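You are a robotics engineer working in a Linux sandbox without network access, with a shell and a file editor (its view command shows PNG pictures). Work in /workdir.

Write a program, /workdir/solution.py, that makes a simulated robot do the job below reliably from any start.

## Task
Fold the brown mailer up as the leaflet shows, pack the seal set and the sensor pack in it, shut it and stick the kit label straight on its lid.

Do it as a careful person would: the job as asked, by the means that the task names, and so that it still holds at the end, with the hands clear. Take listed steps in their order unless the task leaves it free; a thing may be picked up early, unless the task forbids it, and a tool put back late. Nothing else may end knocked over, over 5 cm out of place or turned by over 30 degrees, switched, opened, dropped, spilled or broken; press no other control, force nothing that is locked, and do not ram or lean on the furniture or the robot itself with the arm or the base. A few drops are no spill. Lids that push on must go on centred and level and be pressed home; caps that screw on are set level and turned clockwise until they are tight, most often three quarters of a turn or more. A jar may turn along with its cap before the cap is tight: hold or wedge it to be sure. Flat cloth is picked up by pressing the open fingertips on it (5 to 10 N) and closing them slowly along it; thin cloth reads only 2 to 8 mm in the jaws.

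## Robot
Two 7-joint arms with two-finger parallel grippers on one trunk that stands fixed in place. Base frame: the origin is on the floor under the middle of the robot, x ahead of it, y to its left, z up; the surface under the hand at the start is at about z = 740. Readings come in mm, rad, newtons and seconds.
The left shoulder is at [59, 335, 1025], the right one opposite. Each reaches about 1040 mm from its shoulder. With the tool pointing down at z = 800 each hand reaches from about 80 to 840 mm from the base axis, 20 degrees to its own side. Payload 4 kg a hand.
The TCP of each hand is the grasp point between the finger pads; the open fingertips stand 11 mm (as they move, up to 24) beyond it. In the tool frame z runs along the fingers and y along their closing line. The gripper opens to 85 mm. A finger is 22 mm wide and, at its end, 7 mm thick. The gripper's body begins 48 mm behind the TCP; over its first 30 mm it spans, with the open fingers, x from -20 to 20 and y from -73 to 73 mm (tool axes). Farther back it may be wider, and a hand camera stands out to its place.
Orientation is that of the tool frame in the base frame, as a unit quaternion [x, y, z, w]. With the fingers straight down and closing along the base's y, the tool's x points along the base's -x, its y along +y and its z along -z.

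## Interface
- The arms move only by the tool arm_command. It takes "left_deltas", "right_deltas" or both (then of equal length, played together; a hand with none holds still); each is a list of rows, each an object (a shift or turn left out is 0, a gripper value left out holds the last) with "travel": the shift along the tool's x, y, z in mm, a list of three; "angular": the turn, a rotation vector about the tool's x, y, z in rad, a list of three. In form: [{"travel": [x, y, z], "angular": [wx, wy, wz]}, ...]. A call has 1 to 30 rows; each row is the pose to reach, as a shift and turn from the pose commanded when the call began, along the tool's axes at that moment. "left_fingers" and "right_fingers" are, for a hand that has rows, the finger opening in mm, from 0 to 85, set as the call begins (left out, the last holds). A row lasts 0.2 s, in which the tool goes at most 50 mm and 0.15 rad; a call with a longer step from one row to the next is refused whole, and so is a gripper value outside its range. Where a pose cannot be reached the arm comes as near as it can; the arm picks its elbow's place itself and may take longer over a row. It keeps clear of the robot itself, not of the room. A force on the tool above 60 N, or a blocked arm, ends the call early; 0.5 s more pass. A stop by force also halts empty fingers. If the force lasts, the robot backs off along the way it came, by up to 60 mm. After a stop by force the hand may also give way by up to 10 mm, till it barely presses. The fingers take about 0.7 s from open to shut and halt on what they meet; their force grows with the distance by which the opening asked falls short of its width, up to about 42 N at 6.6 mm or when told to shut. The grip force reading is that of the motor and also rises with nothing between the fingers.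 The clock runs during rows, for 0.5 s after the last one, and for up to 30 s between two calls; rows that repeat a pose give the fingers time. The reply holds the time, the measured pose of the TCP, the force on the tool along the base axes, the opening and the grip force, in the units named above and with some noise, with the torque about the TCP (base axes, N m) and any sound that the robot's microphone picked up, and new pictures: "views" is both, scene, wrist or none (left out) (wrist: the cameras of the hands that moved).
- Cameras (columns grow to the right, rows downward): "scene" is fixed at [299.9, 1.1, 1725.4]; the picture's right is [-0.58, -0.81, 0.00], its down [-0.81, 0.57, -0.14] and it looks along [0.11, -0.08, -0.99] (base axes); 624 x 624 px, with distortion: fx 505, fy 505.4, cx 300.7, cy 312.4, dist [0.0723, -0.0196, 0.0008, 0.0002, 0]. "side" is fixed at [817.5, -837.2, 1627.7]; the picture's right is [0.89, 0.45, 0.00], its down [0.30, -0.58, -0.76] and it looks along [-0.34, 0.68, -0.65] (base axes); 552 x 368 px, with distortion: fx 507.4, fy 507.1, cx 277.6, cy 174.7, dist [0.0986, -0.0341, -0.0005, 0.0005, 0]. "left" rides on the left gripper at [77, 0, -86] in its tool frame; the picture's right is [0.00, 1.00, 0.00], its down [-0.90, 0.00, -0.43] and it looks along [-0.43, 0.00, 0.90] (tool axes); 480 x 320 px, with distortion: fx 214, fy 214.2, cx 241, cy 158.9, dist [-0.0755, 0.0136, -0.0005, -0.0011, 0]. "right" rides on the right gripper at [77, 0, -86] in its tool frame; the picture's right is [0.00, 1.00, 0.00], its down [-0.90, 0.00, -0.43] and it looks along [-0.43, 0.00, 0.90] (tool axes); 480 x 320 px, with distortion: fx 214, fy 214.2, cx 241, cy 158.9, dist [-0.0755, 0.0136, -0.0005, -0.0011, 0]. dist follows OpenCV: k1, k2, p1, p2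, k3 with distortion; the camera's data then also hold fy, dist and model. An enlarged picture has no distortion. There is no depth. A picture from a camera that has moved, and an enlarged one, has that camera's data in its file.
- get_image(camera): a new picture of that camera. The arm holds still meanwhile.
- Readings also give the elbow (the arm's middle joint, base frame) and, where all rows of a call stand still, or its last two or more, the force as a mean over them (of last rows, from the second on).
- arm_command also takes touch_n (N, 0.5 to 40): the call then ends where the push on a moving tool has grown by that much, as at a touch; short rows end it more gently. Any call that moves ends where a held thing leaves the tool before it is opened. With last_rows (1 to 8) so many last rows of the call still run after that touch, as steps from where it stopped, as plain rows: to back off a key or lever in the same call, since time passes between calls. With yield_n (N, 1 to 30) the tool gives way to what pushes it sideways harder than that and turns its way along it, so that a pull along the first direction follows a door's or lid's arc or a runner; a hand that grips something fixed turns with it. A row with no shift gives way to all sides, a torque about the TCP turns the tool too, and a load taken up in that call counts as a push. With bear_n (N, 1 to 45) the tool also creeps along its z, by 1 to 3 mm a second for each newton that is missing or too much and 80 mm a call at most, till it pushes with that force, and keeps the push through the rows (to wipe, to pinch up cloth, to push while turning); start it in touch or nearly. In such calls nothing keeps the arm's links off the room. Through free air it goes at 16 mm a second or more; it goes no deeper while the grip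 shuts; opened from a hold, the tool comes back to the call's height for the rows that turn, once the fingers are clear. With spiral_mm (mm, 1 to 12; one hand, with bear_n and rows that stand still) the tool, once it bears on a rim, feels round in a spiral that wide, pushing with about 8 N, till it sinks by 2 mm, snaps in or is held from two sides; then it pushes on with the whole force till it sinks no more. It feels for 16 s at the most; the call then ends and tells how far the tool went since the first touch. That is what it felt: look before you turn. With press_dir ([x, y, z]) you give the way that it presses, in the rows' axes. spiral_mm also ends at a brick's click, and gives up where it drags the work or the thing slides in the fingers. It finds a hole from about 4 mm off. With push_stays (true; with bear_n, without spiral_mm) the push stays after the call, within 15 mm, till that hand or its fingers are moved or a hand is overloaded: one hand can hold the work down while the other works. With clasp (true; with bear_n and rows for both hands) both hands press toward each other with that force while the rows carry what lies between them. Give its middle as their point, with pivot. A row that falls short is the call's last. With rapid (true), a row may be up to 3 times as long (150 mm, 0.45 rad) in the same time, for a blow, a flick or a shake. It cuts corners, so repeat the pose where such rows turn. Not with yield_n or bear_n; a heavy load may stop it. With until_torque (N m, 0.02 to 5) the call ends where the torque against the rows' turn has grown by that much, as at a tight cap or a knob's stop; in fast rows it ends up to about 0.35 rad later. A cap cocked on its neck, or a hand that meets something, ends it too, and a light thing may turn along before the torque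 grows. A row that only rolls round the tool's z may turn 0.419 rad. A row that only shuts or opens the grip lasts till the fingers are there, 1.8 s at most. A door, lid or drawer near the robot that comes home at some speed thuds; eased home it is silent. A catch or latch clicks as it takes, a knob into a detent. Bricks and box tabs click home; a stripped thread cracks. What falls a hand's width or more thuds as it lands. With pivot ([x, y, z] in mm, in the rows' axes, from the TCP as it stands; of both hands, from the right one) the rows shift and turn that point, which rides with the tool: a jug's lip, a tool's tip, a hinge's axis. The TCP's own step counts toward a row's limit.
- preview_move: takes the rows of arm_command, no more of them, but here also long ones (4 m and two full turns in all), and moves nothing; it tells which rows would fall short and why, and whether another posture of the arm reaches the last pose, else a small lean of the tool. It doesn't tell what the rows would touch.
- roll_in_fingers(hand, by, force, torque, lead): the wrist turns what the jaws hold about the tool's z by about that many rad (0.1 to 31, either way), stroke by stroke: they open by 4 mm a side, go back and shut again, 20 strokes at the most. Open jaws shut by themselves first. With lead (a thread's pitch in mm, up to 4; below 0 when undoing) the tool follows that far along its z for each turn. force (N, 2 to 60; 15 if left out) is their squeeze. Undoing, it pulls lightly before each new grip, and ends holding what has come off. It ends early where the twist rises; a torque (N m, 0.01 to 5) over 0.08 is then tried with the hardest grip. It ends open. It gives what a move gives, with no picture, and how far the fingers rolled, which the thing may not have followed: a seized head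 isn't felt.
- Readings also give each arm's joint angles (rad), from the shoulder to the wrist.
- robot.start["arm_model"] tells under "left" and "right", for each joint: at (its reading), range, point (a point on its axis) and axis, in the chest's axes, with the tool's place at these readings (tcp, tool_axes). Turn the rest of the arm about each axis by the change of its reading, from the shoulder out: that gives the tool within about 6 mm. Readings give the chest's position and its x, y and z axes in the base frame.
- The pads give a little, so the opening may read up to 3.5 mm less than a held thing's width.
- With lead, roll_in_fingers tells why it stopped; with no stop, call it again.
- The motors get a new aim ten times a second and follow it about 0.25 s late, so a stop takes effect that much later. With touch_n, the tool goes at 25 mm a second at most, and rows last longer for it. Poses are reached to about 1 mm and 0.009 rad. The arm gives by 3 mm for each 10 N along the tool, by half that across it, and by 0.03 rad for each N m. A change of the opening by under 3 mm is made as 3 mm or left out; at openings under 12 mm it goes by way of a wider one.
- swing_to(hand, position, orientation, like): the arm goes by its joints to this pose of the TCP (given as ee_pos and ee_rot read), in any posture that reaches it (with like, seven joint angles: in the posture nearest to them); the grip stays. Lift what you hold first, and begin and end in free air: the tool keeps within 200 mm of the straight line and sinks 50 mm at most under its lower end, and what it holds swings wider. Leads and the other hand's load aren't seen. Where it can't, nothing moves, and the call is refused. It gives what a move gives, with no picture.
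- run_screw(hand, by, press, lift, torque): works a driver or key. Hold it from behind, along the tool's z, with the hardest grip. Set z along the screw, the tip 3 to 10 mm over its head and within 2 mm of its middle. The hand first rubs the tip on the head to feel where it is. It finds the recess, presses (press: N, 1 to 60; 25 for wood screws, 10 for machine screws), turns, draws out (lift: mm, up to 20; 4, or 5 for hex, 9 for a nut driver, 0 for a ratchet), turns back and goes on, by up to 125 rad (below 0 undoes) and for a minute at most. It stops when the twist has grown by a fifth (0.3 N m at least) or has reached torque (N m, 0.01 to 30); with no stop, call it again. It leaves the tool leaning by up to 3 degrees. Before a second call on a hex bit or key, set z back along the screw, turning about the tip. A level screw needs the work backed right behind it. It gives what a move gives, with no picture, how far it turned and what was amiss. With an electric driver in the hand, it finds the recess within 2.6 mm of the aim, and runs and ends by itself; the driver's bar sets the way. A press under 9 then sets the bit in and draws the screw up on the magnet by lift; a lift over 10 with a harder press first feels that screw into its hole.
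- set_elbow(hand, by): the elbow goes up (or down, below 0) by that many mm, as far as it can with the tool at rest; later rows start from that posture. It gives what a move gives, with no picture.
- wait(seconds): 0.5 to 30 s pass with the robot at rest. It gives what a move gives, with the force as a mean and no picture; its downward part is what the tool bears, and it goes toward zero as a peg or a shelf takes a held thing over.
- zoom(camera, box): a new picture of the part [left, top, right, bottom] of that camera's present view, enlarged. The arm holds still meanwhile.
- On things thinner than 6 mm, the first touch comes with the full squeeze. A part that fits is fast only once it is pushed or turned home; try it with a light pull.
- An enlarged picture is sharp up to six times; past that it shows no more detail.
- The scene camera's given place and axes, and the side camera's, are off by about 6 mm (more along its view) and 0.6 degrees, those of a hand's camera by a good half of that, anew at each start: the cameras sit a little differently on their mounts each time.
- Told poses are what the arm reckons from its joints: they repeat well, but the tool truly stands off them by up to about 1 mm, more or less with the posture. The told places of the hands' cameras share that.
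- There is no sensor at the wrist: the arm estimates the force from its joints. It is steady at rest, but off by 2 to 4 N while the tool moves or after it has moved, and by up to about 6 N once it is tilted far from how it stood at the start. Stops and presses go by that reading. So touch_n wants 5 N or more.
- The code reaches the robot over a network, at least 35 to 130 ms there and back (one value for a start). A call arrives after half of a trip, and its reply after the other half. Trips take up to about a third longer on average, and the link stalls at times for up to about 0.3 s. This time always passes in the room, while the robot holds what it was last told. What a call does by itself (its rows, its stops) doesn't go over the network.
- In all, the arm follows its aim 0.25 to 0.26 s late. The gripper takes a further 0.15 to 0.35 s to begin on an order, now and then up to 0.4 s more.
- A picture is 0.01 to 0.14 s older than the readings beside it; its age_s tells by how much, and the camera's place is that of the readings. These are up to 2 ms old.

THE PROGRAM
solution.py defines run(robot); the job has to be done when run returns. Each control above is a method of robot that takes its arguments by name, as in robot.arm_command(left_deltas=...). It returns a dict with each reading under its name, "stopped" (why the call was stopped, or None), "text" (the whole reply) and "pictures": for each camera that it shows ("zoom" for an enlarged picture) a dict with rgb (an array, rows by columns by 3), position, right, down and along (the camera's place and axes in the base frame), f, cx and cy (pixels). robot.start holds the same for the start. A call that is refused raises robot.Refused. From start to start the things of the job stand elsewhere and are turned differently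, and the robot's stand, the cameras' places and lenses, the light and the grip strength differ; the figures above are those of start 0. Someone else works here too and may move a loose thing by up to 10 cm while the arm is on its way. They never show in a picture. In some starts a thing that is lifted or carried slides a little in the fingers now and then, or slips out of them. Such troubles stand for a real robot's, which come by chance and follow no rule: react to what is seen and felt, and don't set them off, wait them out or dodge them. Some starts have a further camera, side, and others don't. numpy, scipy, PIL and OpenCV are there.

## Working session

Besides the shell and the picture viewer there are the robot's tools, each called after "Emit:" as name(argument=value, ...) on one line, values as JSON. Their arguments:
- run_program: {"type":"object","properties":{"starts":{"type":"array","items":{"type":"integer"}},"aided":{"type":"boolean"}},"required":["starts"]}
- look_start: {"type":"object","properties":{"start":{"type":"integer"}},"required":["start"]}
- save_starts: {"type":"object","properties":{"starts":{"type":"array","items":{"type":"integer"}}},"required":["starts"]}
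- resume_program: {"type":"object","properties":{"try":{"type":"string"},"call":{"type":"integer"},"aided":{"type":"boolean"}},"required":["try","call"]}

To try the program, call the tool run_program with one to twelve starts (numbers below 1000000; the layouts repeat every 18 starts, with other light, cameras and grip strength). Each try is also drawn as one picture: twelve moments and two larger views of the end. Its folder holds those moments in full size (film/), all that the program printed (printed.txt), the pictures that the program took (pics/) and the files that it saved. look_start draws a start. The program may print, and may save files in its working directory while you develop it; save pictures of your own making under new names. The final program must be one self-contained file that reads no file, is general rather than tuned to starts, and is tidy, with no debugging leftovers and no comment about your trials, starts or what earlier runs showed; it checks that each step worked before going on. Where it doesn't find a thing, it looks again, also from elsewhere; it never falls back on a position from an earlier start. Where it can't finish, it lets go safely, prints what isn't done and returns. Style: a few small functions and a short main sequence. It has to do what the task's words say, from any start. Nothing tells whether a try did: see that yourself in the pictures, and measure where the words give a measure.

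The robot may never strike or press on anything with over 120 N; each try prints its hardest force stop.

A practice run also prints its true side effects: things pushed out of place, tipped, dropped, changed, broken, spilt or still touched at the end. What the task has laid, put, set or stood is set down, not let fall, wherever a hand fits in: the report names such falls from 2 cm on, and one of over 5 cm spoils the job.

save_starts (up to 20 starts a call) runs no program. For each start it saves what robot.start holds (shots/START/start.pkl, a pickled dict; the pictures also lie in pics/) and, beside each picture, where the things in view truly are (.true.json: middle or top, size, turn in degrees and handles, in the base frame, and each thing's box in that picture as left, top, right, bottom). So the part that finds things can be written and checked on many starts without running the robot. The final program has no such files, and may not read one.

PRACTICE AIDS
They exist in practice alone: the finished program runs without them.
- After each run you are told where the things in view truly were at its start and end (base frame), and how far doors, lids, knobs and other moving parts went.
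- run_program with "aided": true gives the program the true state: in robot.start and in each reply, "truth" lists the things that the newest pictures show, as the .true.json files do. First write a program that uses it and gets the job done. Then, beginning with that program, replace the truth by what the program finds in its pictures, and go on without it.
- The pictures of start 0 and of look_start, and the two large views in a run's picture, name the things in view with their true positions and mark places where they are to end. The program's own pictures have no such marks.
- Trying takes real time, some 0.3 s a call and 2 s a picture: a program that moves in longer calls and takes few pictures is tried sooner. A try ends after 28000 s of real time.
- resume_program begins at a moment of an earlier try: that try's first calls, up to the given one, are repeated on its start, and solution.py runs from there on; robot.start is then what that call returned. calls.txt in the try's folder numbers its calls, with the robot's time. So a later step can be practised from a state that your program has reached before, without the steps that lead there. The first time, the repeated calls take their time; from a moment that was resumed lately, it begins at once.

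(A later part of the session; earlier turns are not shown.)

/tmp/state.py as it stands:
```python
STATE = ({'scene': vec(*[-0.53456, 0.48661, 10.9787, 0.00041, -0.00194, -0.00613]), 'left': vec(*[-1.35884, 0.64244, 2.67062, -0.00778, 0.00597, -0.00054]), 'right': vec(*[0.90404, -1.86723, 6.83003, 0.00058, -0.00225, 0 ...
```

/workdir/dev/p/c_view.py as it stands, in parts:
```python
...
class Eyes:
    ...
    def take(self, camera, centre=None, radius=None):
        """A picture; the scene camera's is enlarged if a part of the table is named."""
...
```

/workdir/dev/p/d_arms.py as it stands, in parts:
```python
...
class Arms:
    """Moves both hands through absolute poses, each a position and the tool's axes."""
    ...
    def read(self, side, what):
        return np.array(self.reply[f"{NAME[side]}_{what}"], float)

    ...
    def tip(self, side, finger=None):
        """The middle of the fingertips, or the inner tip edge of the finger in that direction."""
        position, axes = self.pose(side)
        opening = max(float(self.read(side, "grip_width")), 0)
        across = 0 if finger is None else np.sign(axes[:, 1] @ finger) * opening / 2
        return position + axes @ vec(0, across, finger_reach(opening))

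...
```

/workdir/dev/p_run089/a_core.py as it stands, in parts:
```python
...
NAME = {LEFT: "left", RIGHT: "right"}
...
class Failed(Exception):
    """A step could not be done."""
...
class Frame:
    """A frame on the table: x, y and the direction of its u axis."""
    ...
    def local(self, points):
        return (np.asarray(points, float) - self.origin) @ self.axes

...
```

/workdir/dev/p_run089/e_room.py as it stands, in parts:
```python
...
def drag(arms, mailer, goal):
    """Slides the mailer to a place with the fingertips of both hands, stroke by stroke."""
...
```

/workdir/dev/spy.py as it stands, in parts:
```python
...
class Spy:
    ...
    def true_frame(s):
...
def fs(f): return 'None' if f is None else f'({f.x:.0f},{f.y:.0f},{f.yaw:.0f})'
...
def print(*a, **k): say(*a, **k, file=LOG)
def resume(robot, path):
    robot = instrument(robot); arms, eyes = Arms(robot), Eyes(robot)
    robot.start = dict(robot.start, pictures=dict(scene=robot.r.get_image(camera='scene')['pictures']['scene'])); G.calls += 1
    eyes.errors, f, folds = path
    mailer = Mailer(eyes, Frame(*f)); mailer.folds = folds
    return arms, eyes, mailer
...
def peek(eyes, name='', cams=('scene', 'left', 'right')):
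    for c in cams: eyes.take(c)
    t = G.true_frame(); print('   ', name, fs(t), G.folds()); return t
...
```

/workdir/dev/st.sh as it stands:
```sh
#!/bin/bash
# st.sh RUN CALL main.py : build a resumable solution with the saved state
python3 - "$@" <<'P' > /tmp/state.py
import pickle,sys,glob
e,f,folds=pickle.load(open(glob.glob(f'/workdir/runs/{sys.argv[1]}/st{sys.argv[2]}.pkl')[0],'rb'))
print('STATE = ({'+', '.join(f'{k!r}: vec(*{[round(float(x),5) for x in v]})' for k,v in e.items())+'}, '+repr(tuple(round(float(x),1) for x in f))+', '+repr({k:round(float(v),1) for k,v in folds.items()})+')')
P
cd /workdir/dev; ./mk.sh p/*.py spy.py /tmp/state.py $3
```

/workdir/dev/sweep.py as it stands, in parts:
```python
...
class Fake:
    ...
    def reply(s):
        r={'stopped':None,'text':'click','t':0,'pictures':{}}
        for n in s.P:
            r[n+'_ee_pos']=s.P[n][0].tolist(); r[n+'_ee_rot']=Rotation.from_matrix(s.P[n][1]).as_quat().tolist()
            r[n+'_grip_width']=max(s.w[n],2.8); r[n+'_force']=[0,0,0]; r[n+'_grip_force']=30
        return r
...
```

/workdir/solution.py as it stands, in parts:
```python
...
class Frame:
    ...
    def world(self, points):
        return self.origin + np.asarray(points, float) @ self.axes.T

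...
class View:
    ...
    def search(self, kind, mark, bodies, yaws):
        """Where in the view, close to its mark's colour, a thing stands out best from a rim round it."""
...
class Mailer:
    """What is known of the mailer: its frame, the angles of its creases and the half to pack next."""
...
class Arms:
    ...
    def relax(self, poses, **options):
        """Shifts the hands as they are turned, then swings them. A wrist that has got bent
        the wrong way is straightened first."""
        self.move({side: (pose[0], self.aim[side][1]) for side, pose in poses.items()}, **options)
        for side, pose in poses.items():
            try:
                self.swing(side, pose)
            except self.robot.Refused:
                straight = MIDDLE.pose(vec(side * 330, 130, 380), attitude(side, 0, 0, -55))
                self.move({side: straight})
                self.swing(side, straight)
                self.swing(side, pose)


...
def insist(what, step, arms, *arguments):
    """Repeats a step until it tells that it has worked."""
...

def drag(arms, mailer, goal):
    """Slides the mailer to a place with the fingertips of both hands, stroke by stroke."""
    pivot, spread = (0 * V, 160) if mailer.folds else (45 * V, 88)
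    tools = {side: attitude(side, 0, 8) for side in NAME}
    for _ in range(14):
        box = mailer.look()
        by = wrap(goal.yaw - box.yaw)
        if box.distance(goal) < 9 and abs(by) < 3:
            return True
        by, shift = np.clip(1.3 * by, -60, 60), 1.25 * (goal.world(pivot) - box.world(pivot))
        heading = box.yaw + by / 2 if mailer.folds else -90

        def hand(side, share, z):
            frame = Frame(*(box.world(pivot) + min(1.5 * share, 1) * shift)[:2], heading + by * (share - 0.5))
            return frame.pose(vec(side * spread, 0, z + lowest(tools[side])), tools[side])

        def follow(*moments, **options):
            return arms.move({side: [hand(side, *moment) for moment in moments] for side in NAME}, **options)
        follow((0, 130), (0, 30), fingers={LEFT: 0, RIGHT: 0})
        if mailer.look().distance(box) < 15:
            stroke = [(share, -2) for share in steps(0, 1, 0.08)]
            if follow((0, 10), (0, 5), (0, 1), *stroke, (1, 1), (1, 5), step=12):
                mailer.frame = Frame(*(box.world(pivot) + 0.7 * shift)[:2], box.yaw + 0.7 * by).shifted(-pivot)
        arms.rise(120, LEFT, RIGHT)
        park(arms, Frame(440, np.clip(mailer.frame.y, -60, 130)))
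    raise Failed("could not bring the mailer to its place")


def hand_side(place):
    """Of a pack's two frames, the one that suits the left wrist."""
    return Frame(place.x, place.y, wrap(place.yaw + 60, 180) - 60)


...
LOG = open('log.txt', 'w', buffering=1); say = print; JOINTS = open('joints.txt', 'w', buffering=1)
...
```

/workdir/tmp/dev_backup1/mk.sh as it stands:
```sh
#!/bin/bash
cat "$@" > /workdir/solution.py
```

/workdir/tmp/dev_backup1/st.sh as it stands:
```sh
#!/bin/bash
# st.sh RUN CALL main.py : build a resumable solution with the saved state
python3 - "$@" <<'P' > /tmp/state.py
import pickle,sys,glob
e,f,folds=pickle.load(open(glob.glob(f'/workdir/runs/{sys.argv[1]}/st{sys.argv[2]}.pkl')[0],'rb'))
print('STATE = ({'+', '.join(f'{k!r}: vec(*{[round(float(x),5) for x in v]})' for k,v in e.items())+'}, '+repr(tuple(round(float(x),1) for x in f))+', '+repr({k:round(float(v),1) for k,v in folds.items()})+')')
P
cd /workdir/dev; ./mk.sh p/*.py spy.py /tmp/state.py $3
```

```bash
cd /workdir/dev; cat ed.py; cat spy.py; cat t1.py; cat t2.py; cat t3.py; sed -n 44,58p ../runs/090_start129/calls.txt; grep -n 'passed its limit' -B6 -A6 ../runs/090_start129/log.txt | cut -c1-260 | head -60
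```

```text
def sub(f,a,b,n=1):
    s=open(f).read(); assert s.count(a)>=1,(f,a); open(f,'w').write(s.replace(a,b) if n==0 else s.replace(a,b,n))
def cut(f,a,b,new):
    s=open(f).read(); i=s.index(a); j=s.index(b,i) if b else len(s); open(f,'w').write(s[:i]+new+s[j:])




# ======== dev only
import time, pickle
from PIL import Image
np.set_printoptions(precision=1, suppress=True, linewidth=200)
SHORT = {'front wall':'F','back wall':'B','lid':'lid','tuck flap':'tuck','left front ear':'lfe','right front ear':'rfe','left back ear':'lbe','right back ear':'rbe',
 'left outer wall':'lO','left wall top':'lT','left inner wall':'lI','right outer wall':'rO','right wall top':'rT','right inner wall':'rI','left lid wing':'lW','right lid wing':'rW'}
class Spy:
    def __init__(s, robot):
        s.r = robot; s.start = robot.start; s.Refused = robot.Refused; s.T = {}; s.new = {}; s.calls = 0; s.n = 0; s.still = False; s.last = robot.start; s.note(robot.start)
    def note(s, r):
        if r.get('truth') and r.get('pictures'):
            s.new = {**(s.new if s.still else {}), **{t['name']: t for t in r['truth']}}; s.T.update(s.new); s.still = True
        elif not r.get('pictures'): s.still = False
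    def __getattr__(s, name):
        def call(**a):
            r = getattr(s.r, name)(**a); s.calls += 1; s.note(r)
            if 'left_ee_pos' in r: s.last = r
            if name in ('arm_command', 'swing_to'):
                extra = [l for l in r['text'].split('\n') if not l.startswith(('t:', 'left_', 'right_', 'chest', 'truth')) and 'joints allow' not in l]
                t = ' | '.join(l for l in extra if not l.startswith('stops so far')).replace("the force on the tool changed by as much as was asked; the commanded pose now lies on the row's line, as far along as the tool got", 'touch').replace('; the commanded pose is now the measured one', '').replace('the held thing left the tool', 'left')
                t = re.sub(r'hand out of reach, approached as far as the arm can: row \d+ |\(1 is at the shoulder\)', '', t)
                if t and not re.fullmatch(r'stopped in row \d+ \(\w+ hand\): left', t): print(f'   !#{s.calls} {where()}', t[:150])
                say(s.calls, where(), *[f"{n[0]} {np.array(r[n+'_ee_pos']).round()} " + ' '.join(f'{q:.2f}' for q in r[n+'_joint angles']) + f" F{np.array(r[n+'_force']).round()} w{r[n+'_grip_width']:.0f} g{r[n+'_grip_force']:.0f} |" for n in ('left','right')], file=JOINTS)
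            return r
        return call
    def folds(s):
        return ' '.join(f"{v}={s.new['brown mailer ' + k]['now']:.0f}" for k, v in SHORT.items() if 'brown mailer ' + k in s.new and abs(s.new['brown mailer ' + k]['now']) > 2.5)
    def true_frame(s):
        T = s.new
        if 'brown mailer' not in T: return None
        m = T['brown mailer']; A, B = [(0, 0)], [m['centre'][:2]]
        for n, p in (('front wall', (0,-51.5)), ('back wall', (0,51.5)), ('left outer wall', (-88,0)), ('right outer wall', (88,0))):
            if 'brown mailer ' + n in T: A.append(p); B.append(T['brown mailer ' + n]['pivot'][:2])
        A = np.array(A, float) @ [1, 1j]; B = np.array(B, float) @ [1, 1j]
        z = ((B - B.mean()) * np.conj(A - A.mean())).sum() + 6000 * np.exp(1j * np.radians(m['yaw'])); z /= abs(z)
        o = B.mean() - z * A.mean()
        return Frame(o.real, o.imag, np.degrees(np.angle(z)))
def where():
    import sys
    f = sys._getframe(1)
    while f and f.f_code.co_name in ('call', 'swing', 'move', 'grip', 'bear', 'rise', 'follow', 'where', 'look', 'find', '<lambda>', 'wrapped', '<dictcomp>'): f = f.f_back
    return f'{f.f_code.co_name}:{f.f_lineno}'
def fs(f): return 'None' if f is None else f'({f.x:.0f},{f.y:.0f},{f.yaw:.0f})'
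def instrument(robot):
    global G
    G = Spy(robot); look0, find0, room0, insist0 = Mailer.look, Eyes.find, Table.room, insist
    def look(self, *doubtful, **k):
        f = look0(self, *doubtful, **k); t = G.true_frame()
        err = vec(*t.local(f.origin)[:2], wrap(f.yaw - t.yaw)) if t else ''
        if doubtful or not t or np.abs(err).max() > 2.5: print(f" #{G.calls} t{G.last['t']:.0f} {where()} {fs(f)} err{err}", *[f'{c}~{self.folds[c]:.0f}' for c in doubtful], '|', G.folds())
        pickle.dump((self.eyes.errors, (f.x, f.y, f.yaw), self.folds), open(f'st{G.calls}.pkl', 'wb'))
        return f
    def find(self, thing, *a, **k):
        f = find0(self, thing, *a, **k); t = G.T.get(thing.name)
        err = vec(f.x - t['centre'][0], f.y - t['centre'][1], wrap(f.yaw - t['yaw'] - 90 * (thing.name != 'kit label'), 180)) if t and f else ''
        if not (t and f) or np.abs(err).max() > 3 or thing.name == 'kit label': print(f" #{G.calls} {where()} {thing.name[:4]} {fs(f)} err{err}")
        return f
    def room(table, *a):
        p = room0(table, *a); print('room', fs(p), end=' '); cv2.imwrite('taken.png', np.uint8(table.taken * 255)); return p
    def insist_(what, step, *a):
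        def counted(*b):
            try: r = step(*b)
            except Bumped: print(f'   BUMPED #{G.calls}', what); raise
            if not r: print(f'   RETRY #{G.calls}', what)
            return r
        return insist0(what, counted, *a)
    Mailer.look, Eyes.find, Table.room = look, find, room; globals()['insist'] = insist_
    return G

LOG = open('log.txt', 'w', buffering=1); say = print; JOINTS = open('joints.txt', 'w', buffering=1)
def print(*a, **k): say(*a, **k, file=LOG)
def resume(robot, path):
    robot = instrument(robot); arms, eyes = Arms(robot), Eyes(robot)
    robot.start = dict(robot.start, pictures=dict(scene=robot.r.get_image(camera='scene')['pictures']['scene'])); G.calls += 1
    eyes.errors, f, folds = path
    mailer = Mailer(eyes, Frame(*f)); mailer.folds = folds
    return arms, eyes, mailer
def hands(arms, box, name=''):
    print(f"  {name} #{G.calls}", *[f"{'LR'[h>0]}{box.local(arms.tip(h))} F{box.axes.T @ arms.read(h,'force')} w{float(arms.read(h,'grip_width')):.0f}" for h in NAME])
def peek(eyes, name='', cams=('scene', 'left', 'right')):
    for c in cams: eyes.take(c)
    t = G.true_frame(); print('   ', name, fs(t), G.folds()); return t
def trace(arms, eyes, mailer, names, cams=('scene', 'left', 'right')):
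    """After every move made from these functions: the truth and the hands."""
    move0 = Arms.move
    def move(self, *a, **k):
        r = move0(self, *a, **k); import sys; f = sys._getframe(1)
        if f.f_code.co_name in names:
            for c in cams: eyes.take(c)
            t = G.true_frame() or mailer.frame; side = list(a[0])[0]
            print(f'  {f.f_code.co_name[:5]}:{f.f_lineno} {fs(t)} {t.local(self.tip(side))} F{(t.axes.T @ self.read(side, "force")).round()} w{float(self.read(side, "grip_width")):.0f}', re.sub(SKIP, '', G.folds()))
        return r
    Arms.move = move
SKIP = 'xxx'
run0 = run
def run(robot):
    run0(instrument(robot))
    say(open('log.txt').read().split('\n')[-2][:200])
def packs(eyes, name):
    t = peek(eyes, name) or G.lastf; G.lastf = t
    print('      ', *[f"{n[:4]} {t.local(G.new[n]['centre'])} {wrap(G.new[n]['yaw'] + 90 - t.yaw, 180):.0f}" for n in ('seal set', 'sensor pack') if n in G.new])
def run(robot):
    arms, eyes, mailer = resume(robot, STATE)
    places = dict(box=Frame(455, 0), lid=Frame(435, 100))
    for what, step, place, *details in JOB[8:12]:
        insist(what, step, arms, mailer, places[place], *details); packs(eyes, what)
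def packs(eyes, name):
    t = peek(eyes, name) or G.lastf; G.lastf = t
    print('      ', *[f"{n[:4]} {t.local(G.new[n]['centre'])} {wrap(G.new[n]['yaw'] + 90 - t.yaw, 180):.0f}" for n in ('seal set', 'sensor pack') if n in G.new])
    return t
def drop(arms, mailer, pack, u, v, skew):
    """A pack lost at u on the way in."""
    for _ in range(3):
        place = pick(arms, mailer.eyes, pack, look_around(arms, mailer.eyes, pack, LEFT), -28, 9)
        if place: break
    tool = attitude(LEFT, 0, 0, -28); carry = lambda frame, *point: frame.pose(vec(*point), tool, pack.width)
    arms.move({LEFT: [carry(place, 0, 0, 45), carry(mailer.frame, -205, 25, 45)]}, step=22); box = mailer.look(hands=[RIGHT])
    arms.move({LEFT: [carry(box, -160, v, 82), carry(box.shifted(vec(u, v, 0), skew), 0, 0, 82)]}, step=22); arms.grip(LEFT, pack.width + 12); arms.rise(80, LEFT); park(arms, box, LEFT)
    packs(mailer.eyes, f'DROPPED at {u}')
shift0 = shift_inside
def shift_inside(arms, mailer, place):
    shift0(arms, mailer, place); packs(mailer.eyes, 'shifted')
def run(robot):
    arms, eyes, mailer = resume(robot, STATE)
    for pack, out, case in CASES:
        if case: drop(arms, mailer, pack, *case)
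        insist('pack', pack_in, arms, mailer, Frame(455, 0), pack, out); packs(eyes, 'mended')
    for step in (fold_lid, shut_lid): insist('lid', step, arms, mailer, Frame(435, 100))
CASES = ((SEAL_SET, 29, (-6, -4, 25)), (SENSOR_PACK, 39, (-72, -4, 0)))
44 79.5 s arm_command
45 80.6 s arm_command
46 82.6 s arm_command
47 83.9 s arm_command
48 86.1 s arm_command
49 86.1 s get_image
50 86.2 s get_image
51 86.6 s zoom
52 90.4 s arm_command
53 90.5 s zoom
54 94.5 s arm_command
55 96.4 s arm_command
56 98.6 s arm_command
57 99.9 s arm_command
58 102.2 s arm_command
9-room (540,508,-90)  #38 look_around:593 sens (483,130,-33) err
10- #40 close_in:677 sens (483,129,-31) err
11-   RETRY #47 set the sensor pack aside
12- #50 look_around:593 sens (539,506,-90) err
13- #51 t86 drag:639 (341,-118,257) err | 
14- #53 t90 drag:653 (341,-118,257) err | 
15:   !#54 drag:655 stopped in row 17 (left hand): the force on the tool passed its limit at 60 N (the readings are from after the stop)
16-   BUMPED #54 turn the mailer square
17- #62 t106 drag:639 (367,-34,260) err | 
18- #64 t110 drag:653 (366,-34,260) err | 
19- #70 t124 drag:639 (412,117,270) err | 
20- #72 t126 drag:653 (411,117,270) err | 
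21- #78 t138 drag:639 (405,97,270) err | 
```

```bash
cd /workdir/dev; cat stress.py; cat lg.sh; cat lab.py; cat ends.py
```

```text
"""Replays finds and looks with the pictures made brighter, darker and off-colour."""
exec(open('/workdir/dev/off.py').read())
from multiprocessing import Pool
cv2.setNumThreads(1)
def alter(p,level,rg=0,bg=0):
    if level is None: return p
    rgb=p['rgb'].astype('f4'); r,g,b=np.log(rgb+3).transpose(2,0,1); t=(r-g<-0.12)&(b-g<0.05)&(g>3.7); med=np.exp(np.median(g[t]))-3
    k=level/med*np.exp([rg and rg-np.median((r-g)[t]),0,bg and bg-np.median((b-g)[t])]); k=np.where(rgb.min(2,keepdims=True)>250,np.maximum(k,1),k)
    return dict(p,rgb=np.uint8(np.clip(rgb*k,0,255)))
VARS={'same':(None,),'b215':(215,),'b232':(232,),'d75':(75,),'warm':(190,-.11,-.25),'cool':(190,-.35,-.03)}
def job(r):
    P=pics(r); out=[]
    for l in open(f'/workdir/runs/{r}/log.txt'):
        if 'see_label' in l: l=l.replace('None','(566,-307,-87)')
        m=re.match(r' #(\d+) (\w+):\d+ (seal|sens|kit) +\((-?\d+),(-?\d+),(-?\d+)\)',l)
        n=re.match(r' #(\d+) t\d+ (\w+):\d+ \(.*\) err *(.*?)\|',l)
        if m and int(m[1])>20 and re.search(os.environ.get('ONLY',''),l):
            c=int(m[1]); e,box,_=eyes_of(r,c); f=Frame(*map(float,m.groups()[3:])); w=m[2]
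            thing={'seal':SEAL_SET,'sens':SENSOR_PACK,'kit':LABEL}[m[3]]
            if w=='see_on_lid': thing=STUCK_LABEL if c-4 in P else HELD_LABEL
            for v,a in VARS.items():
                ps=[alter(P[k],*a) for k in ([c-1,c] if w in('see_on_lid','look_around') else [c])]
                g=e.find(thing,ps,MIDDLE if w=='look_around' else f,650 if w=='look_around' else 130)
                out.append((w+' '+m[3],v,r,c,99 if g is None else g.distance(f),0 if g is None else abs(wrap(g.yaw-f.yaw,180))))
        elif n and '~' in l and re.search(os.environ.get('ONLY',''),l):
            c=int(n[1]); D=[d.strip() for d in re.findall(r'([a-z ]+)~',n[3])]; _,f,true=eyes_of(r,c)
            for v,a in VARS.items():
                e,_,_=eyes_of(r,c); ps={}; k=c
                while k in P and P[k]['camera'] not in ps: ps[P[k]['camera']]=alter(P[k],*a); k-=1
                e.take=lambda cam,*a,ps=ps: ps[cam]; M=Mailer(e,f); M.folds=dict(true); g=M.look(*D,hands=[s for s in NAME if NAME[s] in ps],held=n[2]=='curl_side')
                out.append((n[2],v,r,c,g.distance(f),max(abs(M.folds[d]-true[d]) for d in D)))
    return out
runs=[os.path.basename(d) for a in sys.argv[1:] for d in sorted(glob.glob(f'/workdir/runs/{a}'))]
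R=sum(Pool(os.cpu_count()).map(job,runs),[]); pickle.dump(R,open('/workdir/tmp/stress.pkl','wb'))
print(' '*17,*[f'{v:>14}' for v in VARS])
for w in dict.fromkeys(x[0] for x in R):
    row=[]
    for v in VARS:
        A=np.array([x[4:] for x in R if x[:2]==(w,v)]); ok=A[:,0]<30; row.append(f'{(~ok).sum():2}/{len(A):2} {A[ok,0].max(initial=0):4.1f} {A[ok,1].max(initial=0):3.0f}')
    print(f'{w:17}',*[f'{x:>14}' for x in row])
#!/bin/bash
# lg.sh RUN : only what is unusual in the logs of a run
for d in /workdir/runs/$1_start*; do echo "== $(basename $d)"; sed 's/room ([^)]*) //g' $d/log.txt | grep -E '!#|RETRY|BUMPED|Not done|None|kit|Trace|Error' | grep -v 'heard: click$' | sed 's/(the readings are from after the stop)//; s/the force on the tool passed its limit at/LIMIT/' | cut -c1-${2:-170}
python3 - $d <<'P'
import re,sys
J={int(l.split()[0]):l for l in open(sys.argv[1]+'/joints.txt')}; L=open(sys.argv[1]+'/log.txt').read()
print(' clicks at',[max(float(f.split()[-1]) for f in re.findall(r'F\[([^\]]*)\]',J[int(c)])[:2]) for c in re.findall(r'!#(\d+) press_tab.*click',L)],'lifts',len(re.findall('lift_back',L)),'curls',len(re.findall(r'curl_side.*outer~',L)),
 'worst look',max([max(abs(float(x)) for x in e.split()) for e in re.findall(r' t\d+ .*err\[([^\]]*)\]',L)],default=0))
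P
done
exec(open('/workdir/dev/off.py').read())
for d in sorted(sum([glob.glob(f'/workdir/runs/{a}_start*') for a in sys.argv[1:]],[])):
    r=os.path.basename(d); L=open(d+'/log.txt').read()
    cs=[int(c) for c in re.findall(r'#(\d+) see_on_lid:\d+ kit  \(',L)]
    if not cs: continue
    P=pics(r); out=[]
    for k,c in enumerate(cs):
        e,box,folds=eyes_of(r,c); thing=HELD_LABEL if k<len(cs)-2 else STUCK_LABEL
        p=e.find(thing,[P[c-1],P[c]],box,110); q=box.local(p.origin)
        out.append(f'({q[0]:.1f},{q[1]:.1f},{wrap(p.yaw-box.yaw,180):+.1f}) box{box.yaw:.1f}')
    print(r[4:],re.findall(r'see_label:\d+ kit  \(.*,(.*)\)',L)[-1],' | '.join(out[:-1]))
import sys,glob,cv2,numpy as np
ims=[]
for d in sorted(glob.glob(f'/workdir/runs/{sys.argv[1]}_start*')):
    z=sorted(glob.glob(d+'/pics/*_zoom.png'))[-1]; l=sorted(glob.glob(d+'/pics/*_left.png'))[-1]
    a=cv2.resize(cv2.imread(z),(240,240)); b=cv2.resize(cv2.imread(l)[:240,60:420],(280,240))
    ims.append(cv2.putText(np.hstack([a,b]),d.split('_')[-1],(4,16),0,.6,(0,255,255),2))
ims+=[ims[0]*0]*(-len(ims)%3)
cv2.imwrite('/workdir/tmp/a.png',np.vstack([np.hstack(ims[k:k+3]) for k in range(0,len(ims),3)]))
```

```bash
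cd /workdir/dev; for s in 129 133; do grep -E '^(52|53|54|55) ' ../runs/090_start$s/joints.txt | cut -c1-260; grep -n 'passed its limit' -B3 -A2 ../runs/090_start$s/log.txt | cut -c1-200; done; grep -l 'drag:.*passed its limit' ../runs/0[78]*/log.txt ../runs/09*/log.txt; python3 - <<'P'
import cv2,glob,numpy as np
ims=[]
for s in (129,133):
    z=sorted(glob.glob(f'/workdir/runs/090_start{s}/pics/*'))
    z=[f for f in z if f.endswith('.png')]
    print([f.split('/')[-1] for f in z if 48<=int(f.split('/')[-1][:3])<=66])
P
```

```text
52 drag:652 l [397. -37. 794.] 0.41 0.79 -0.55 1.73 0.44 0.66 -1.00 F[-1.  1. -1.] w0 g18 | r [ 372. -218.  796.] 0.13 0.50 -0.12 2.27 -0.23 0.33 -0.16 F[ 2.  1. -0.] w0 g20 |
54 drag:655 l [422.  66. 767.] 0.19 0.78 -0.52 1.92 0.49 0.50 -0.92 F[-0.  1. -0.] w0 g0 | r [ 409. -113.  767.] 0.43 0.66 -0.04 2.05 -0.25 0.38 -0.31 F[ 0. -1.  1.] w0 g20 |
55 let_go:546 l [422.  66. 769.] 0.19 0.77 -0.52 1.91 0.49 0.50 -0.92 F[1. 1. 2.] w25 g0 | r [ 409. -113.  767.] 0.43 0.66 -0.04 2.05 -0.25 0.38 -0.31 F[ 1. -1.  0.] w0 g20 |
12- #50 look_around:593 sens (539,506,-90) err
13- #51 t86 drag:639 (341,-118,257) err | 
14- #53 t90 drag:653 (341,-118,257) err | 
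15:   !#54 drag:655 stopped in row 17 (left hand): the force on the tool passed its limit at 60 N (the readings are from after the stop)
16-   BUMPED #54 turn the mailer square
17- #62 t106 drag:639 (367,-34,260) err | 
52 drag:652 l [360.  12. 795.] 0.41 0.67 -0.50 1.98 0.49 0.48 -1.40 F[-1. -1.  0.] w0 g17 | r [ 392. -168.  795.] 0.20 0.56 -0.18 2.13 -0.10 0.44 -0.08 F[-3.  0.  1.] w0 g16 |
54 drag:655 l [404.  96. 767.] 0.13 0.74 -0.53 2.03 0.59 0.42 -1.16 F[-2. -1.  2.] w0 g0 | r [420. -84. 767.] 0.44 0.69 -0.09 1.96 -0.15 0.44 -0.28 F[-2. -0. -1.] w0 g16 |
55 let_go:546 l [404.  96. 768.] 0.13 0.74 -0.54 2.03 0.59 0.42 -1.16 F[-0. -2.  2.] w25 g0 | r [420. -85. 767.] 0.44 0.69 -0.10 1.96 -0.15 0.44 -0.28 F[-3. -1. -1.] w0 g16 |
12- #50 look_around:593 sens (640,394,-88) err
13- #51 t79 drag:639 (333,-90,286) err | 
14- #53 t84 drag:653 (333,-90,286) err | 
15:   !#54 drag:655 stopped in row 17 (left hand): the force on the tool passed its limit at 60 N (the readings are from after the stop)
16-   BUMPED #54 turn the mailer square
17- #62 t100 drag:639 (361,-21,281) err | 
../runs/070_start21/log.txt
../runs/072_start27/log.txt
../runs/076_start36/log.txt
../runs/090_start129/log.txt
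../runs/090_start133/log.txt
['058_scene.png', '059_left.png', '060_zoom.png', '062_zoom.png']
['058_scene.png', '059_left.png', '060_zoom.png', '062_zoom.png']
```

```bash
cd /workdir/dev; grep 'drag:.*passed its limit' -B1 ../runs/0[78]*/log.txt | cut -c1-170; cat > t4.py <<'P'
def run(robot):
    arms, eyes, mailer = resume(robot, STATE)
    move0 = Arms.move
    def move(self, paths, step=35, *a, **k):
        if step != 12: return move0(self, paths, step, *a, **k)
        rows = {s: self.rows(s, p, step) for s, p in paths.items()}
        print('rows', [len(r) for r in rows.values()])
        n = max(map(len, rows.values()))
        for i in range(0, n, 2):
            move0(self, {s: (r[i:i+2] or r[-1:]) for s, r in rows.items()}, step)
            eyes.take('scene'); t = G.true_frame()
            print(i + 2, fs(t), *[f"{'LR'[h>0]}{t.local(self.tip(h))} F{self.read(h,'force')} aim{self.tip(h)[:2].round()}" for h in NAME])
        raise Failed('done')
    Arms.move = move
    try: drag(arms, mailer, Frame(405, 100))
    except Failed as e: print(e)
    say(open('log.txt').read())
P
./st.sh 090_start129 51 t4.py; grep room ../runs/090_start129/log.txt | cut -c1-300
```

```text
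../runs/070_start21/log.txt-room (388,-10,-90) room (405,100,-90) room (402,112,-90) room (405,100,-90) room (455,0,-90) room (435,100,-90) room (540,410,-90)  #25 pick:6
../runs/070_start21/log.txt:room (540,508,-90)    !#46 drag:614 stopped in row 23 (left hand): the force on the tool passed its limit at 60 N (the readings are from after
--
../runs/072_start27/log.txt- #56 look_around:554 sens (636,393,-89) err[-4.  -3.7  1.3]
../runs/072_start27/log.txt:   !#60 drag:615 stopped in row 24 (left hand): the force on the tool passed its limit at 60 N (the readings are from after the stop)
--
../runs/076_start36/log.txt-room (540,495,-90)    RETRY #47 set the sensor pack aside
../runs/076_start36/log.txt:   !#54 drag:645 stopped in row 16 (left hand): the force on the tool passed its limit at 60 N (the readings are from after the stop)
 #19 make_room:724 seal (569,49,-1) err
 #19 make_room:724 sens (483,130,-33) err
 #20 t31 make_room:725 (341,-118,257) err | 
 #20 make_room:725 kit  (465,-415,-128) err
room (388,-20,-90) room (405,100,-90) room (400,112,-90) room (405,100,-90) room (440,100,-90) room (455,0,-90) room (435,100,-90) room (540,410,-90)  #23 look_around:593 seal (569,49,-1) err
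room (540,508,-90)  #38 look_around:593 sens (483,130,-33) err
```

Emit:
resume_program(try="090_start129", call=51, aided=true)

```text
start 129: the program ran to its end; ended at 110 s after 42 calls; force stops 0; side effects: none; picture: runs/091_start129/film.png
truly, at the start (base frame, mm): brown mailer middle [340.0, -116.0, 741.0], turned -103.0 degrees; seal set middle [569.0, 50.0, 748.0], turned -91.0 degrees; brown mailer inside top [344.0, -117.0, 743.0], turned -103.0 degrees; sensor pack middle [483.0, 130.0, 748.0], turned -122.0 degrees; kit label middle [465.0, -415.0, 815.0], turned -127.0 degrees; label dispenser middle [533.0, -466.0, 797.0], turned -127.0 degrees; brown mailer left back ear middle [440.0, -29.0, 741.0], turned to 0.0 degrees (shut 90.0, open 0.0); brown mailer left inner wall middle [380.0, 59.0, 741.0], turned to -0.0 degrees (shut 90.0, open 0.0); brown mailer left wall top middle [373.0, 29.0, 741.0], turned to -0.0 degrees (shut 90.0, open 0.0); brown mailer left outer wall middle [366.0, -2.0, 741.0], turned to -0.0 degrees (shut 90.0, open 0.0); brown mailer left lid wing middle [517.0, -56.0, 741.0], turned to 0.0 degrees (shut 90.0, open 0.0); brown mailer right lid wing middle [473.0, -247.0, 741.0], turned to 0.0 degrees (shut 90.0, open 0.0); brown mailer left front ear middle [287.0, 6.0, 741.0], turned to -0.0 degrees (shut 90.0, open 0.0); brown mailer back wall middle [418.0, -134.0, 741.0], turned to -0.0 degrees (shut 90.0, open 0.0); brown mailer lid middle [495.0, -152.0, 741.0], turned to -0.0 degrees (shut 90.0, open 0.0); brown mailer tuck flap middle [567.0, -168.0, 741.0], turned to -0.0 degrees (shut 90.0, open 0.0)
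truly, at the end (base frame, mm): brown mailer middle [412.0, 110.0, 742.0], turned -92.0 degrees; seal set middle [541.0, 410.0, 748.0], turned 180.0 degrees; brown mailer inside top [416.0, 110.0, 743.0], turned -92.0 degrees; sensor pack middle [541.0, 508.0, 748.0], turned 180.0 degrees; kit label middle [465.0, -415.0, 815.0], turned -127.0 degrees; brown mailer left wall top middle [417.0, 259.0, 742.0], turned to 1.3 degrees (shut 90.0, open 0.0); brown mailer left outer wall middle [416.0, 227.0, 742.0], turned to -0.0 degrees (shut 90.0, open 0.0); brown mailer back wall middle [492.0, 108.0, 742.0], turned to 0.0 degrees (shut 90.0, open 0.0); brown mailer left back ear middle [494.0, 215.0, 742.0], turned to 1.2 degrees (shut 90.0, open 0.0); brown mailer left inner wall middle [417.0, 290.0, 742.0], turned to 0.0 degrees (shut 90.0, open 0.0); brown mailer right back ear middle [488.0, 0.0, 742.0], turned to 0.3 degrees (shut 90.0, open 0.0); brown mailer lid middle [571.0, 105.0, 742.0], turned to 0.0 degrees (shut 90.0, open 0.0); brown mailer right outer wall middle [409.0, -7.0, 742.0], turned to 0.0 degrees (shut 90.0, open 0.0); brown mailer right lid wing middle [568.0, 8.0, 742.0], turned to 0.2 degrees (shut 90.0, open 0.0); brown mailer left front ear middle [337.0, 219.0, 742.0], turned to 0.4 degrees (shut 90.0, open 0.0); brown mailer right wall top middle [408.0, -39.0, 742.0], turned to 0.0 degrees (shut 90.0, open 0.0)
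truly, parts that move: brown mailer left back ear turns from 90 (shut) to 0 (open) degrees: 0 at the start, 0 to 1.4 on the way, 1.2 at the end; brown mailer left inner wall turns from 90 (shut) to 0 (open) degrees: -0 at the start, -0 to 0.1 on the way, 0 at the end; brown mailer left wall top turns from 90 (shut) to 0 (open) degrees: -0 at the start, -0 to 1.3 on the way, 1.3 at the end; brown mailer left outer wall turns from 90 (shut) to 0 (open) degrees: -0 at the start, -0.1 to -0 on the way, -0 at the end; brown mailer left lid wing turns from 90 (shut) to 0 (open) degrees: 0 at the start, 0 to 0.5 on the way, 0.5 at the end; brown mailer right lid wing turns from 90 (shut) to 0 (open) degrees: 0 at the start, 0 to 0.2 on the way, 0.2 at the end; brown mailer left front ear turns from 90 (shut) to 0 (open) degrees: -0 at the start, -0 to 0.4 on the way, 0.4 at the end; brown mailer back wall turns from 90 (shut) to 0 (open) degrees: -0 at the start, -0 to -0 on the way, 0 at the end
rows [37, 37]
2 (340,-116,-103) L[-86.2  40.   11.2] F[-0.1  1.  -0.1] aim[398. -41.] R[89.3 53.4 10.4] F[-0.1  1.3 -0.2] aim[ 372. -215.]
4 (340,-116,-103) L[-86.4  41.6   3. ] F[0.3 0.1 1.8] aim[400. -41.] R[88.9 53.9  3. ] F[ 1.5 -0.3  2.3] aim[ 373. -215.]
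6 (341,-110,-102) L[-88.1  41.7   2.8] F[-0.2 -1.6  7.9] aim[401. -33.] R[86.9 53.9  2.7] F[ 0.1 -6.   8.8] aim[ 375. -206.]
8 (347,-91,-102) L[-90.6  41.2   2.7] F[ 0.5 -2.8  8.2] aim[406. -11.] R[84.4 54.   2.5] F[-0.6 -6.  10.1] aim[ 382. -185.]
10 (353,-70,-101) L[-91.7  40.7   2.7] F[-0.8 -0.3  5.6] aim[411.  12.] R[84.4 53.8  2.5] F[-1.4 -7.2  9.9] aim[ 390. -163.]
12 (359,-52,-101) L[-94.6  40.3   2.9] F[-0.2 -2.3  4.9] aim[416.  33.] R[79.2 54.7  2.5] F[-1.1 -3.9 10.3] aim[ 398. -140.]
14 (364,-36,-100) L[-99.2  39.8   2.9] F[ 0.3 -3.8  6.7] aim[420.  55.] R[73.8 55.3  2.4] F[ 0.6 -3.2  9.4] aim[ 406. -118.]
16 (368,-20,-99) L[-106.4   39.8    2.5] F[-0.8 -1.8  5.8] aim[425.  78.] R[68.1 56.8  2.3] F[-1.4 -5.1  8.2] aim[413. -97.]
18 (374,-3,-99) L[-109.9   40.1    2.7] F[-1.  -2.1  6.1] aim[430.  99.] R[63.3 57.8  2.4] F[-1.2 -5.3 10.5] aim[421. -75.]
20 (379,14,-98) L[-114.5   40.1    2.7] F[-0.2 -3.1  8. ] aim[435. 121.] R[58.2 58.9  2.4] F[ 0.  -5.2  9.3] aim[429. -52.]
22 (384,31,-98) L[-119.    40.5    2.7] F[-1.7 -1.3  8. ] aim[440. 143.] R[53.1 59.9  2.6] F[-0.5 -4.3  9. ] aim[436. -30.]
24 (390,48,-97) L[-123.2   39.6    2.7] F[-1.1 -3.3  7.2] aim[445. 165.] R[49.1 60.4  2.3] F[-0.6 -4.   7.2] aim[443.  -9.]
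26 (396,66,-97) L[-127.    39.2    2.4] F[-1.1 -3.6  7.6] aim[450. 187.] R[44.8 61.4  2.6] F[ 0.6 -2.1  7.3] aim[451.  14.]
28 (402,84,-96) L[-129.4   39.5    2.6] F[-1.8 -3.2  8.1] aim[455. 208.] R[42.  62.1  2.4] F[-0.1 -2.4  8.7] aim[459.  35.]
30 (408,102,-95) L[-132.5   39.8    2.5] F[-0.2 -3.9  9.6] aim[460. 230.] R[39.2 62.9  2.3] F[-1.5 -3.9  8.4] aim[467.  57.]
32 (411,112,-95) L[-134.3   39.2    2.5] F[ 0.8 -0.1  8.8] aim[461. 242.] R[37.4 63.6  2.4] F[-1.9 -2.5  5.1] aim[471.  69.]
34 (412,111,-93) L[-134.7   39.7    2.6] F[4.4 0.1 6.6] aim[459. 243.] R[36.8 64.2  2.4] F[-1.8 -2.2  6.7] aim[474.  71.]
36 (413,110,-92) L[-134.9   37.8    2.8] F[3.  0.2 1.4] aim[454. 244.] R[37.2 65.7  2.8] F[-0.3 -0.1  0.9] aim[477.  71.]
38 (412,110,-92) L[-135.2   37.3    5.6] F[ 0.4  1.7 -1.3] aim[454. 244.] R[37.8 66.8  6.1] F[ 1.  -0.1 -0.9] aim[478.  70.]
done
```

```bash
cd /workdir/runs; ls 090_start129 | grep -v pkl; cat 090_start129/printed.txt | head; grep -rl 'hardest' . --include=*.txt | head
```

```text
calls.txt
film
film.png
joints.txt
log.txt
pics
printed.txt
solution.py
taken.png
 #476 see_on_lid:1245 kit  (421,70,-87) err
./039_start3/printed.txt
./039_start6/printed.txt
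```

```bash
cd /workdir/dev; cat > t4.py <<'P'
def run(robot):
    arms, eyes, mailer = resume(robot, STATE)
    try: drag(arms, mailer, Frame(388, -20) if 0 else Frame(405, 100))
    except Failed as e: print(e, arms.reply['text'])
    peek(eyes, 'end')
    say(open('log.txt').read())
P
./st.sh 090_start129 51 t4.py
```

```text
(no output)
```

Emit:
resume_program(try="090_start129", call=51, aided=true)

```text
start 129: the program ran to its end; ended at 97 s after 8 calls; force stops 1, the hardest at 60 N; side effects: sk box is still touched; sk box back is still touched; sk box left side is still touched; picture: runs/092_start129/film.png
truly, at the start (base frame, mm): brown mailer middle [340.0, -116.0, 741.0], turned -103.0 degrees; seal set middle [569.0, 50.0, 748.0], turned -91.0 degrees; brown mailer inside top [344.0, -117.0, 743.0], turned -103.0 degrees; sensor pack middle [483.0, 130.0, 748.0], turned -122.0 degrees; kit label middle [465.0, -415.0, 815.0], turned -127.0 degrees; label dispenser middle [533.0, -466.0, 797.0], turned -127.0 degrees; brown mailer left back ear middle [440.0, -29.0, 741.0], turned to 0.0 degrees (shut 90.0, open 0.0); brown mailer left inner wall middle [380.0, 59.0, 741.0], turned to -0.0 degrees (shut 90.0, open 0.0); brown mailer left wall top middle [373.0, 29.0, 741.0], turned to -0.0 degrees (shut 90.0, open 0.0); brown mailer left outer wall middle [366.0, -2.0, 741.0], turned to -0.0 degrees (shut 90.0, open 0.0); brown mailer left lid wing middle [517.0, -56.0, 741.0], turned to 0.0 degrees (shut 90.0, open 0.0); brown mailer right lid wing middle [473.0, -247.0, 741.0], turned to 0.0 degrees (shut 90.0, open 0.0); brown mailer left front ear middle [287.0, 6.0, 741.0], turned to -0.0 degrees (shut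 90.0, open 0.0); brown mailer back wall middle [418.0, -134.0, 741.0], turned to -0.0 degrees (shut 90.0, open 0.0); brown mailer lid middle [495.0, -152.0, 741.0], turned to -0.0 degrees (shut 90.0, open 0.0); brown mailer tuck flap middle [567.0, -168.0, 741.0], turned to -0.0 degrees (shut 90.0, open 0.0)
truly, at the end (base frame, mm): brown mailer middle [398.0, 77.0, 742.0], turned -95.0 degrees; seal set middle [541.0, 410.0, 748.0], turned 180.0 degrees; brown mailer inside top [402.0, 77.0, 743.0], turned -95.0 degrees; sensor pack middle [541.0, 508.0, 748.0], turned 180.0 degrees; kit label middle [465.0, -415.0, 815.0], turned -127.0 degrees; brown mailer left back ear middle [486.0, 177.0, 742.0], turned to 1.1 degrees (shut 90.0, open 0.0); brown mailer left outer wall middle [408.0, 193.0, 741.0], turned to -0.0 degrees (shut 90.0, open 0.0); brown mailer left wall top middle [411.0, 225.0, 742.0], turned to 1.1 degrees (shut 90.0, open 0.0); brown mailer right back ear middle [467.0, -37.0, 742.0], turned to 0.2 degrees (shut 90.0, open 0.0); brown mailer back wall middle [478.0, 70.0, 741.0], turned to 0.0 degrees (shut 90.0, open 0.0); brown mailer left inner wall middle [413.0, 256.0, 742.0], turned to 0.0 degrees (shut 90.0, open 0.0); brown mailer right outer wall middle [388.0, -40.0, 742.0], turned to 0.0 degrees (shut 90.0, open 0.0); brown mailer right lid wing middle [548.0, -34.0, 742.0], turned to 0.1 degrees (shut 90.0, open 0.0); brown mailer right wall top middle [386.0, -71.0, 742.0], turned to 0.0 degrees (shut 90.0, open 0.0); brown mailer lid middle [556.0, 63.0, 742.0], turned to 0.0 degrees (shut 90.0, open 0.0); brown mailer left lid wing middle [565.0, 161.0, 742.0], turned to 0.5 degrees (shut 90.0, open 0.0)
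truly, parts that move: brown mailer left back ear turns from 90 (shut) to 0 (open) degrees: 0 at the start, 0 to 1.1 on the way, 1.1 at the end; brown mailer left inner wall turns from 90 (shut) to 0 (open) degrees: -0 at the start, -0 to -0 on the way, 0 at the end; brown mailer left wall top turns from 90 (shut) to 0 (open) degrees: -0 at the start, -0 to 1.1 on the way, 1.1 at the end; brown mailer left outer wall turns from 90 (shut) to 0 (open) degrees: -0 at the start, -0 to -0 on the way, -0 at the end; brown mailer left lid wing turns from 90 (shut) to 0 (open) degrees: 0 at the start, 0 to 0.5 on the way, 0.5 at the end; brown mailer right lid wing turns from 90 (shut) to 0 (open) degrees: 0 at the start, 0 to 0.1 on the way, 0.1 at the end; brown mailer left front ear turns from 90 (shut) to 0 (open) degrees: -0 at the start, -0 to -0 on the way, -0 at the end; brown mailer back wall turns from 90 (shut) to 0 (open) degrees: -0 at the start, -0 to -0 on the way, 0 at the end
   !#5 drag:656 stopped in row 28 (left hand): the force on the tool passed its limit at 60 N (the readings are from after the stop)
a hand ran into something t: 97.0
left_ee_pos: [450.9, 193.6, 767.2]
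left_ee_rot: [0.998, 0.007, 0.002, 0.07]
left_force: [0.6, -0.1, -0.8]
left_ft_torque: [0.07, 0.35, 0.06]
left_grip_width: 0.0
left_grip_force: 18.5
left_joint angles: [-0.141, 0.754, -0.543, 1.998, 0.513, 0.476, -0.74]
left_elbow: [342.0, 376.9, 1334.0]
right_ee_pos: [452.6, 16.7, 766.9]
right_ee_rot: [0.998, 0.009, -0.001, -0.07]
right_force: [0.0, 0.7, 1.5]
right_ft_torque: [0.01, 0.05, -0.11]
right_grip_width: 0.0
right_grip_force: 20.3
right_joint angles: [0.665, 0.796, 0.016, 1.672, -0.22, 0.6, -0.459]
right_elbow: [299.9, -149.0, 1319.0]
left joints allow a turn about the tool's z of: [4.538, -3.84]
right joints allow a turn about the tool's z of: [3.316, -4.538]
chest position: [0.0, -0.0, 1024.8]
chest axes: [[1.0, 0.0001, 0.0001], [-0.0001, 1.0, 0.0], [-0.0001, 0.0, 1.0]]
stops so far: 1, the hardest at 60 N
stopped in row 28 (left hand): the force on the tool passed its limit at 60 N (the readings are from after the stop); the commanded pose is now the measured one
    end (398,77,-95)
```

```bash
cd /workdir/dev; cat > t4.py <<'P'
import inspect
def run(robot):
    arms, eyes, mailer = resume(robot, STATE)
    src = open(__file__).read(); src = src[src.index('def drag('):src.index('def hand_side')]
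    look0 = Mailer.look
    for name, subs in (('base', {}), ('z-1', {'(share, -2)': '(share, -1)'}), ('step8', {'step=12': 'step=8'}), ('lean0', {'side, 0, 8': 'side, 0, 0'}), ('lean15', {'side, 0, 8': 'side, 0, 15'}), ('short', {'1.25 * (goal.world(pivot) - box.world(pivot))': '1.25 * np.clip(goal.world(pivot) - box.world(pivot), -100, 100)'})):
        s = src
        for a, b in subs.items(): assert a in s; s = s.replace(a, b)
        exec(s, globals()); c0 = G.calls
        say('==', name, file=LOG)
        for goal in (Frame(405, 100), Frame(340, -110, -103), Frame(405, 100), Frame(335, -90, -74), Frame(405, 100), Frame(340, -110, -103)):
            insist('drag', drag, arms, mailer, goal)
        say('   calls', G.calls - c0, file=LOG)
    say(''.join(l[:70] + '\n' for l in open('log.txt') if re.search('==|!#|calls', l)))
P
./st.sh 090_start129 51 t4.py; cp /workdir/solution.py /tmp/s.py; python3 - <<'P'
s=open('/workdir/solution.py').read()
src=s[s.index('def drag('):s.index('def hand_side')]
s=s.replace("src = open(__file__).read(); src = src[src.index('def drag('):src.index('def hand_side')]","src = "+repr(src))
open('/workdir/solution.py','w').write(s)
P
```

```text
(no output)
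```

Emit:
resume_program(try="090_start129", call=51)

```text
start 129: the program ran to its end; ended at 1396 s after 686 calls; force stops 12, the hardest at 60 N; side effects: none; picture: runs/093_start129/film.png
truly, at the start (base frame, mm): brown mailer middle [340.0, -116.0, 741.0], turned -103.0 degrees; seal set middle [569.0, 50.0, 748.0], turned -91.0 degrees; brown mailer inside top [344.0, -117.0, 743.0], turned -103.0 degrees; sensor pack middle [483.0, 130.0, 748.0], turned -122.0 degrees; kit label middle [465.0, -415.0, 815.0], turned -127.0 degrees; label dispenser middle [533.0, -466.0, 797.0], turned -127.0 degrees; brown mailer left back ear middle [440.0, -29.0, 741.0], turned to 0.0 degrees (shut 90.0, open 0.0); brown mailer left inner wall middle [380.0, 59.0, 741.0], turned to -0.0 degrees (shut 90.0, open 0.0); brown mailer left wall top middle [373.0, 29.0, 741.0], turned to -0.0 degrees (shut 90.0, open 0.0); brown mailer left outer wall middle [366.0, -2.0, 741.0], turned to -0.0 degrees (shut 90.0, open 0.0); brown mailer left lid wing middle [517.0, -56.0, 741.0], turned to 0.0 degrees (shut 90.0, open 0.0); brown mailer right lid wing middle [473.0, -247.0, 741.0], turned to 0.0 degrees (shut 90.0, open 0.0); brown mailer left front ear middle [287.0, 6.0, 741.0], turned to -0.0 degrees (shut 90.0, open 0.0); brown mailer back wall middle [418.0, -134.0, 741.0], turned to -0.0 degrees (shut 90.0, open 0.0); brown mailer lid middle [495.0, -152.0, 741.0], turned to -0.0 degrees (shut 90.0, open 0.0); brown mailer tuck flap middle [567.0, -168.0, 741.0], turned to -0.0 degrees (shut 90.0, open 0.0)
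truly, at the end (base frame, mm): brown mailer middle [340.0, -109.0, 742.0], turned -103.0 degrees; seal set middle [541.0, 410.0, 748.0], turned 180.0 degrees; brown mailer inside top [344.0, -109.0, 743.0], turned -103.0 degrees; sensor pack middle [541.0, 508.0, 748.0], turned 180.0 degrees; kit label middle [465.0, -415.0, 815.0], turned -127.0 degrees; brown mailer right lid wing middle [473.0, -239.0, 742.0], turned to 0.6 degrees (shut 90.0, open 0.0); brown mailer right back ear middle [393.0, -231.0, 742.0], turned to 0.0 degrees (shut 90.0, open 0.0); label dispenser middle [533.0, -466.0, 797.0], turned -127.0 degrees; brown mailer right inner wall middle [300.0, -284.0, 742.0], turned to -0.2 degrees (shut 90.0, open 0.0); brown mailer left inner wall middle [380.0, 67.0, 742.0], turned to -0.1 degrees (shut 90.0, open 0.0); brown mailer right wall top middle [307.0, -254.0, 742.0], turned to 0.7 degrees (shut 90.0, open 0.0); brown mailer right outer wall middle [314.0, -223.0, 742.0], turned to 0.0 degrees (shut 90.0, open 0.0); brown mailer left wall top middle [373.0, 37.0, 742.0], turned to 0.5 degrees (shut 90.0, open 0.0); brown mailer lid middle [494.0, -144.0, 742.0], turned to 0.0 degrees (shut 90.0, open 0.0); brown mailer back wall middle [418.0, -126.0, 741.0], turned to 0.0 degrees (shut 90.0, open 0.0); brown mailer tuck flap middle [567.0, -160.0, 742.0], turned to 0.0 degrees (shut 90.0, open 0.0)
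truly, parts that move: brown mailer left back ear turns from 90 (shut) to 0 (open) degrees: 0 at the start, -0.1 to 1.4 on the way, 0.1 at the end; brown mailer left inner wall turns from 90 (shut) to 0 (open) degrees: -0 at the start, -0.2 to -0 on the way, -0.1 at the end; brown mailer left wall top turns from 90 (shut) to 0 (open) degrees: -0 at the start, -0 to 1.3 on the way, 0.5 at the end; brown mailer left outer wall turns from 90 (shut) to 0 (open) degrees: -0 at the start, -0.1 to 0.1 on the way, 0.1 at the end; brown mailer left lid wing turns from 90 (shut) to 0 (open) degrees: 0 at the start, 0 to 1 on the way, 0.9 at the end; brown mailer right lid wing turns from 90 (shut) to 0 (open) degrees: 0 at the start, 0 to 0.7 on the way, 0.6 at the end; brown mailer left front ear turns from 90 (shut) to 0 (open) degrees: -0 at the start, -0 to 0.5 on the way, 0.5 at the end; brown mailer back wall turns from 90 (shut) to 0 (open) degrees: -0 at the start, -0 to 0.1 on the way, 0 at the end
== base

   !#5 drag:22 stopped in row 21 (left hand): the force on the tool pa
   !#33 drag:22 stopped in row 20 (right hand): the force on the tool 
   !#72 drag:22 stopped in row 2 (right hand): the force on the tool p
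   !#102 drag:22 stopped in row 20 (right hand): the force on the tool
   !#113 drag:22 stopped in row 17 (right hand): the force on the tool
   calls 128

== z-1

   !#215 drag:22 stopped in row 18 (right hand): the force on the tool
   !#226 drag:22 stopped in row 18 (right hand): the force on the tool
   calls 113

== step8

   !#247 drag:22 stopped in row 12 (left hand): the force on the tool 
   !#315 drag:22 stopped in row 21 (left hand): the force on the tool 
   calls 117

== lean0

   calls 84

== lean15

   !#447 drag:22 stopped in row 25 (left hand): the force on the tool 
   !#467 drag:22 stopped in row 21 (right hand): the force on the tool
   !#478 drag:22 stopped in row 19 (right hand): the force on the tool
   calls 109

== short

   calls 134
```

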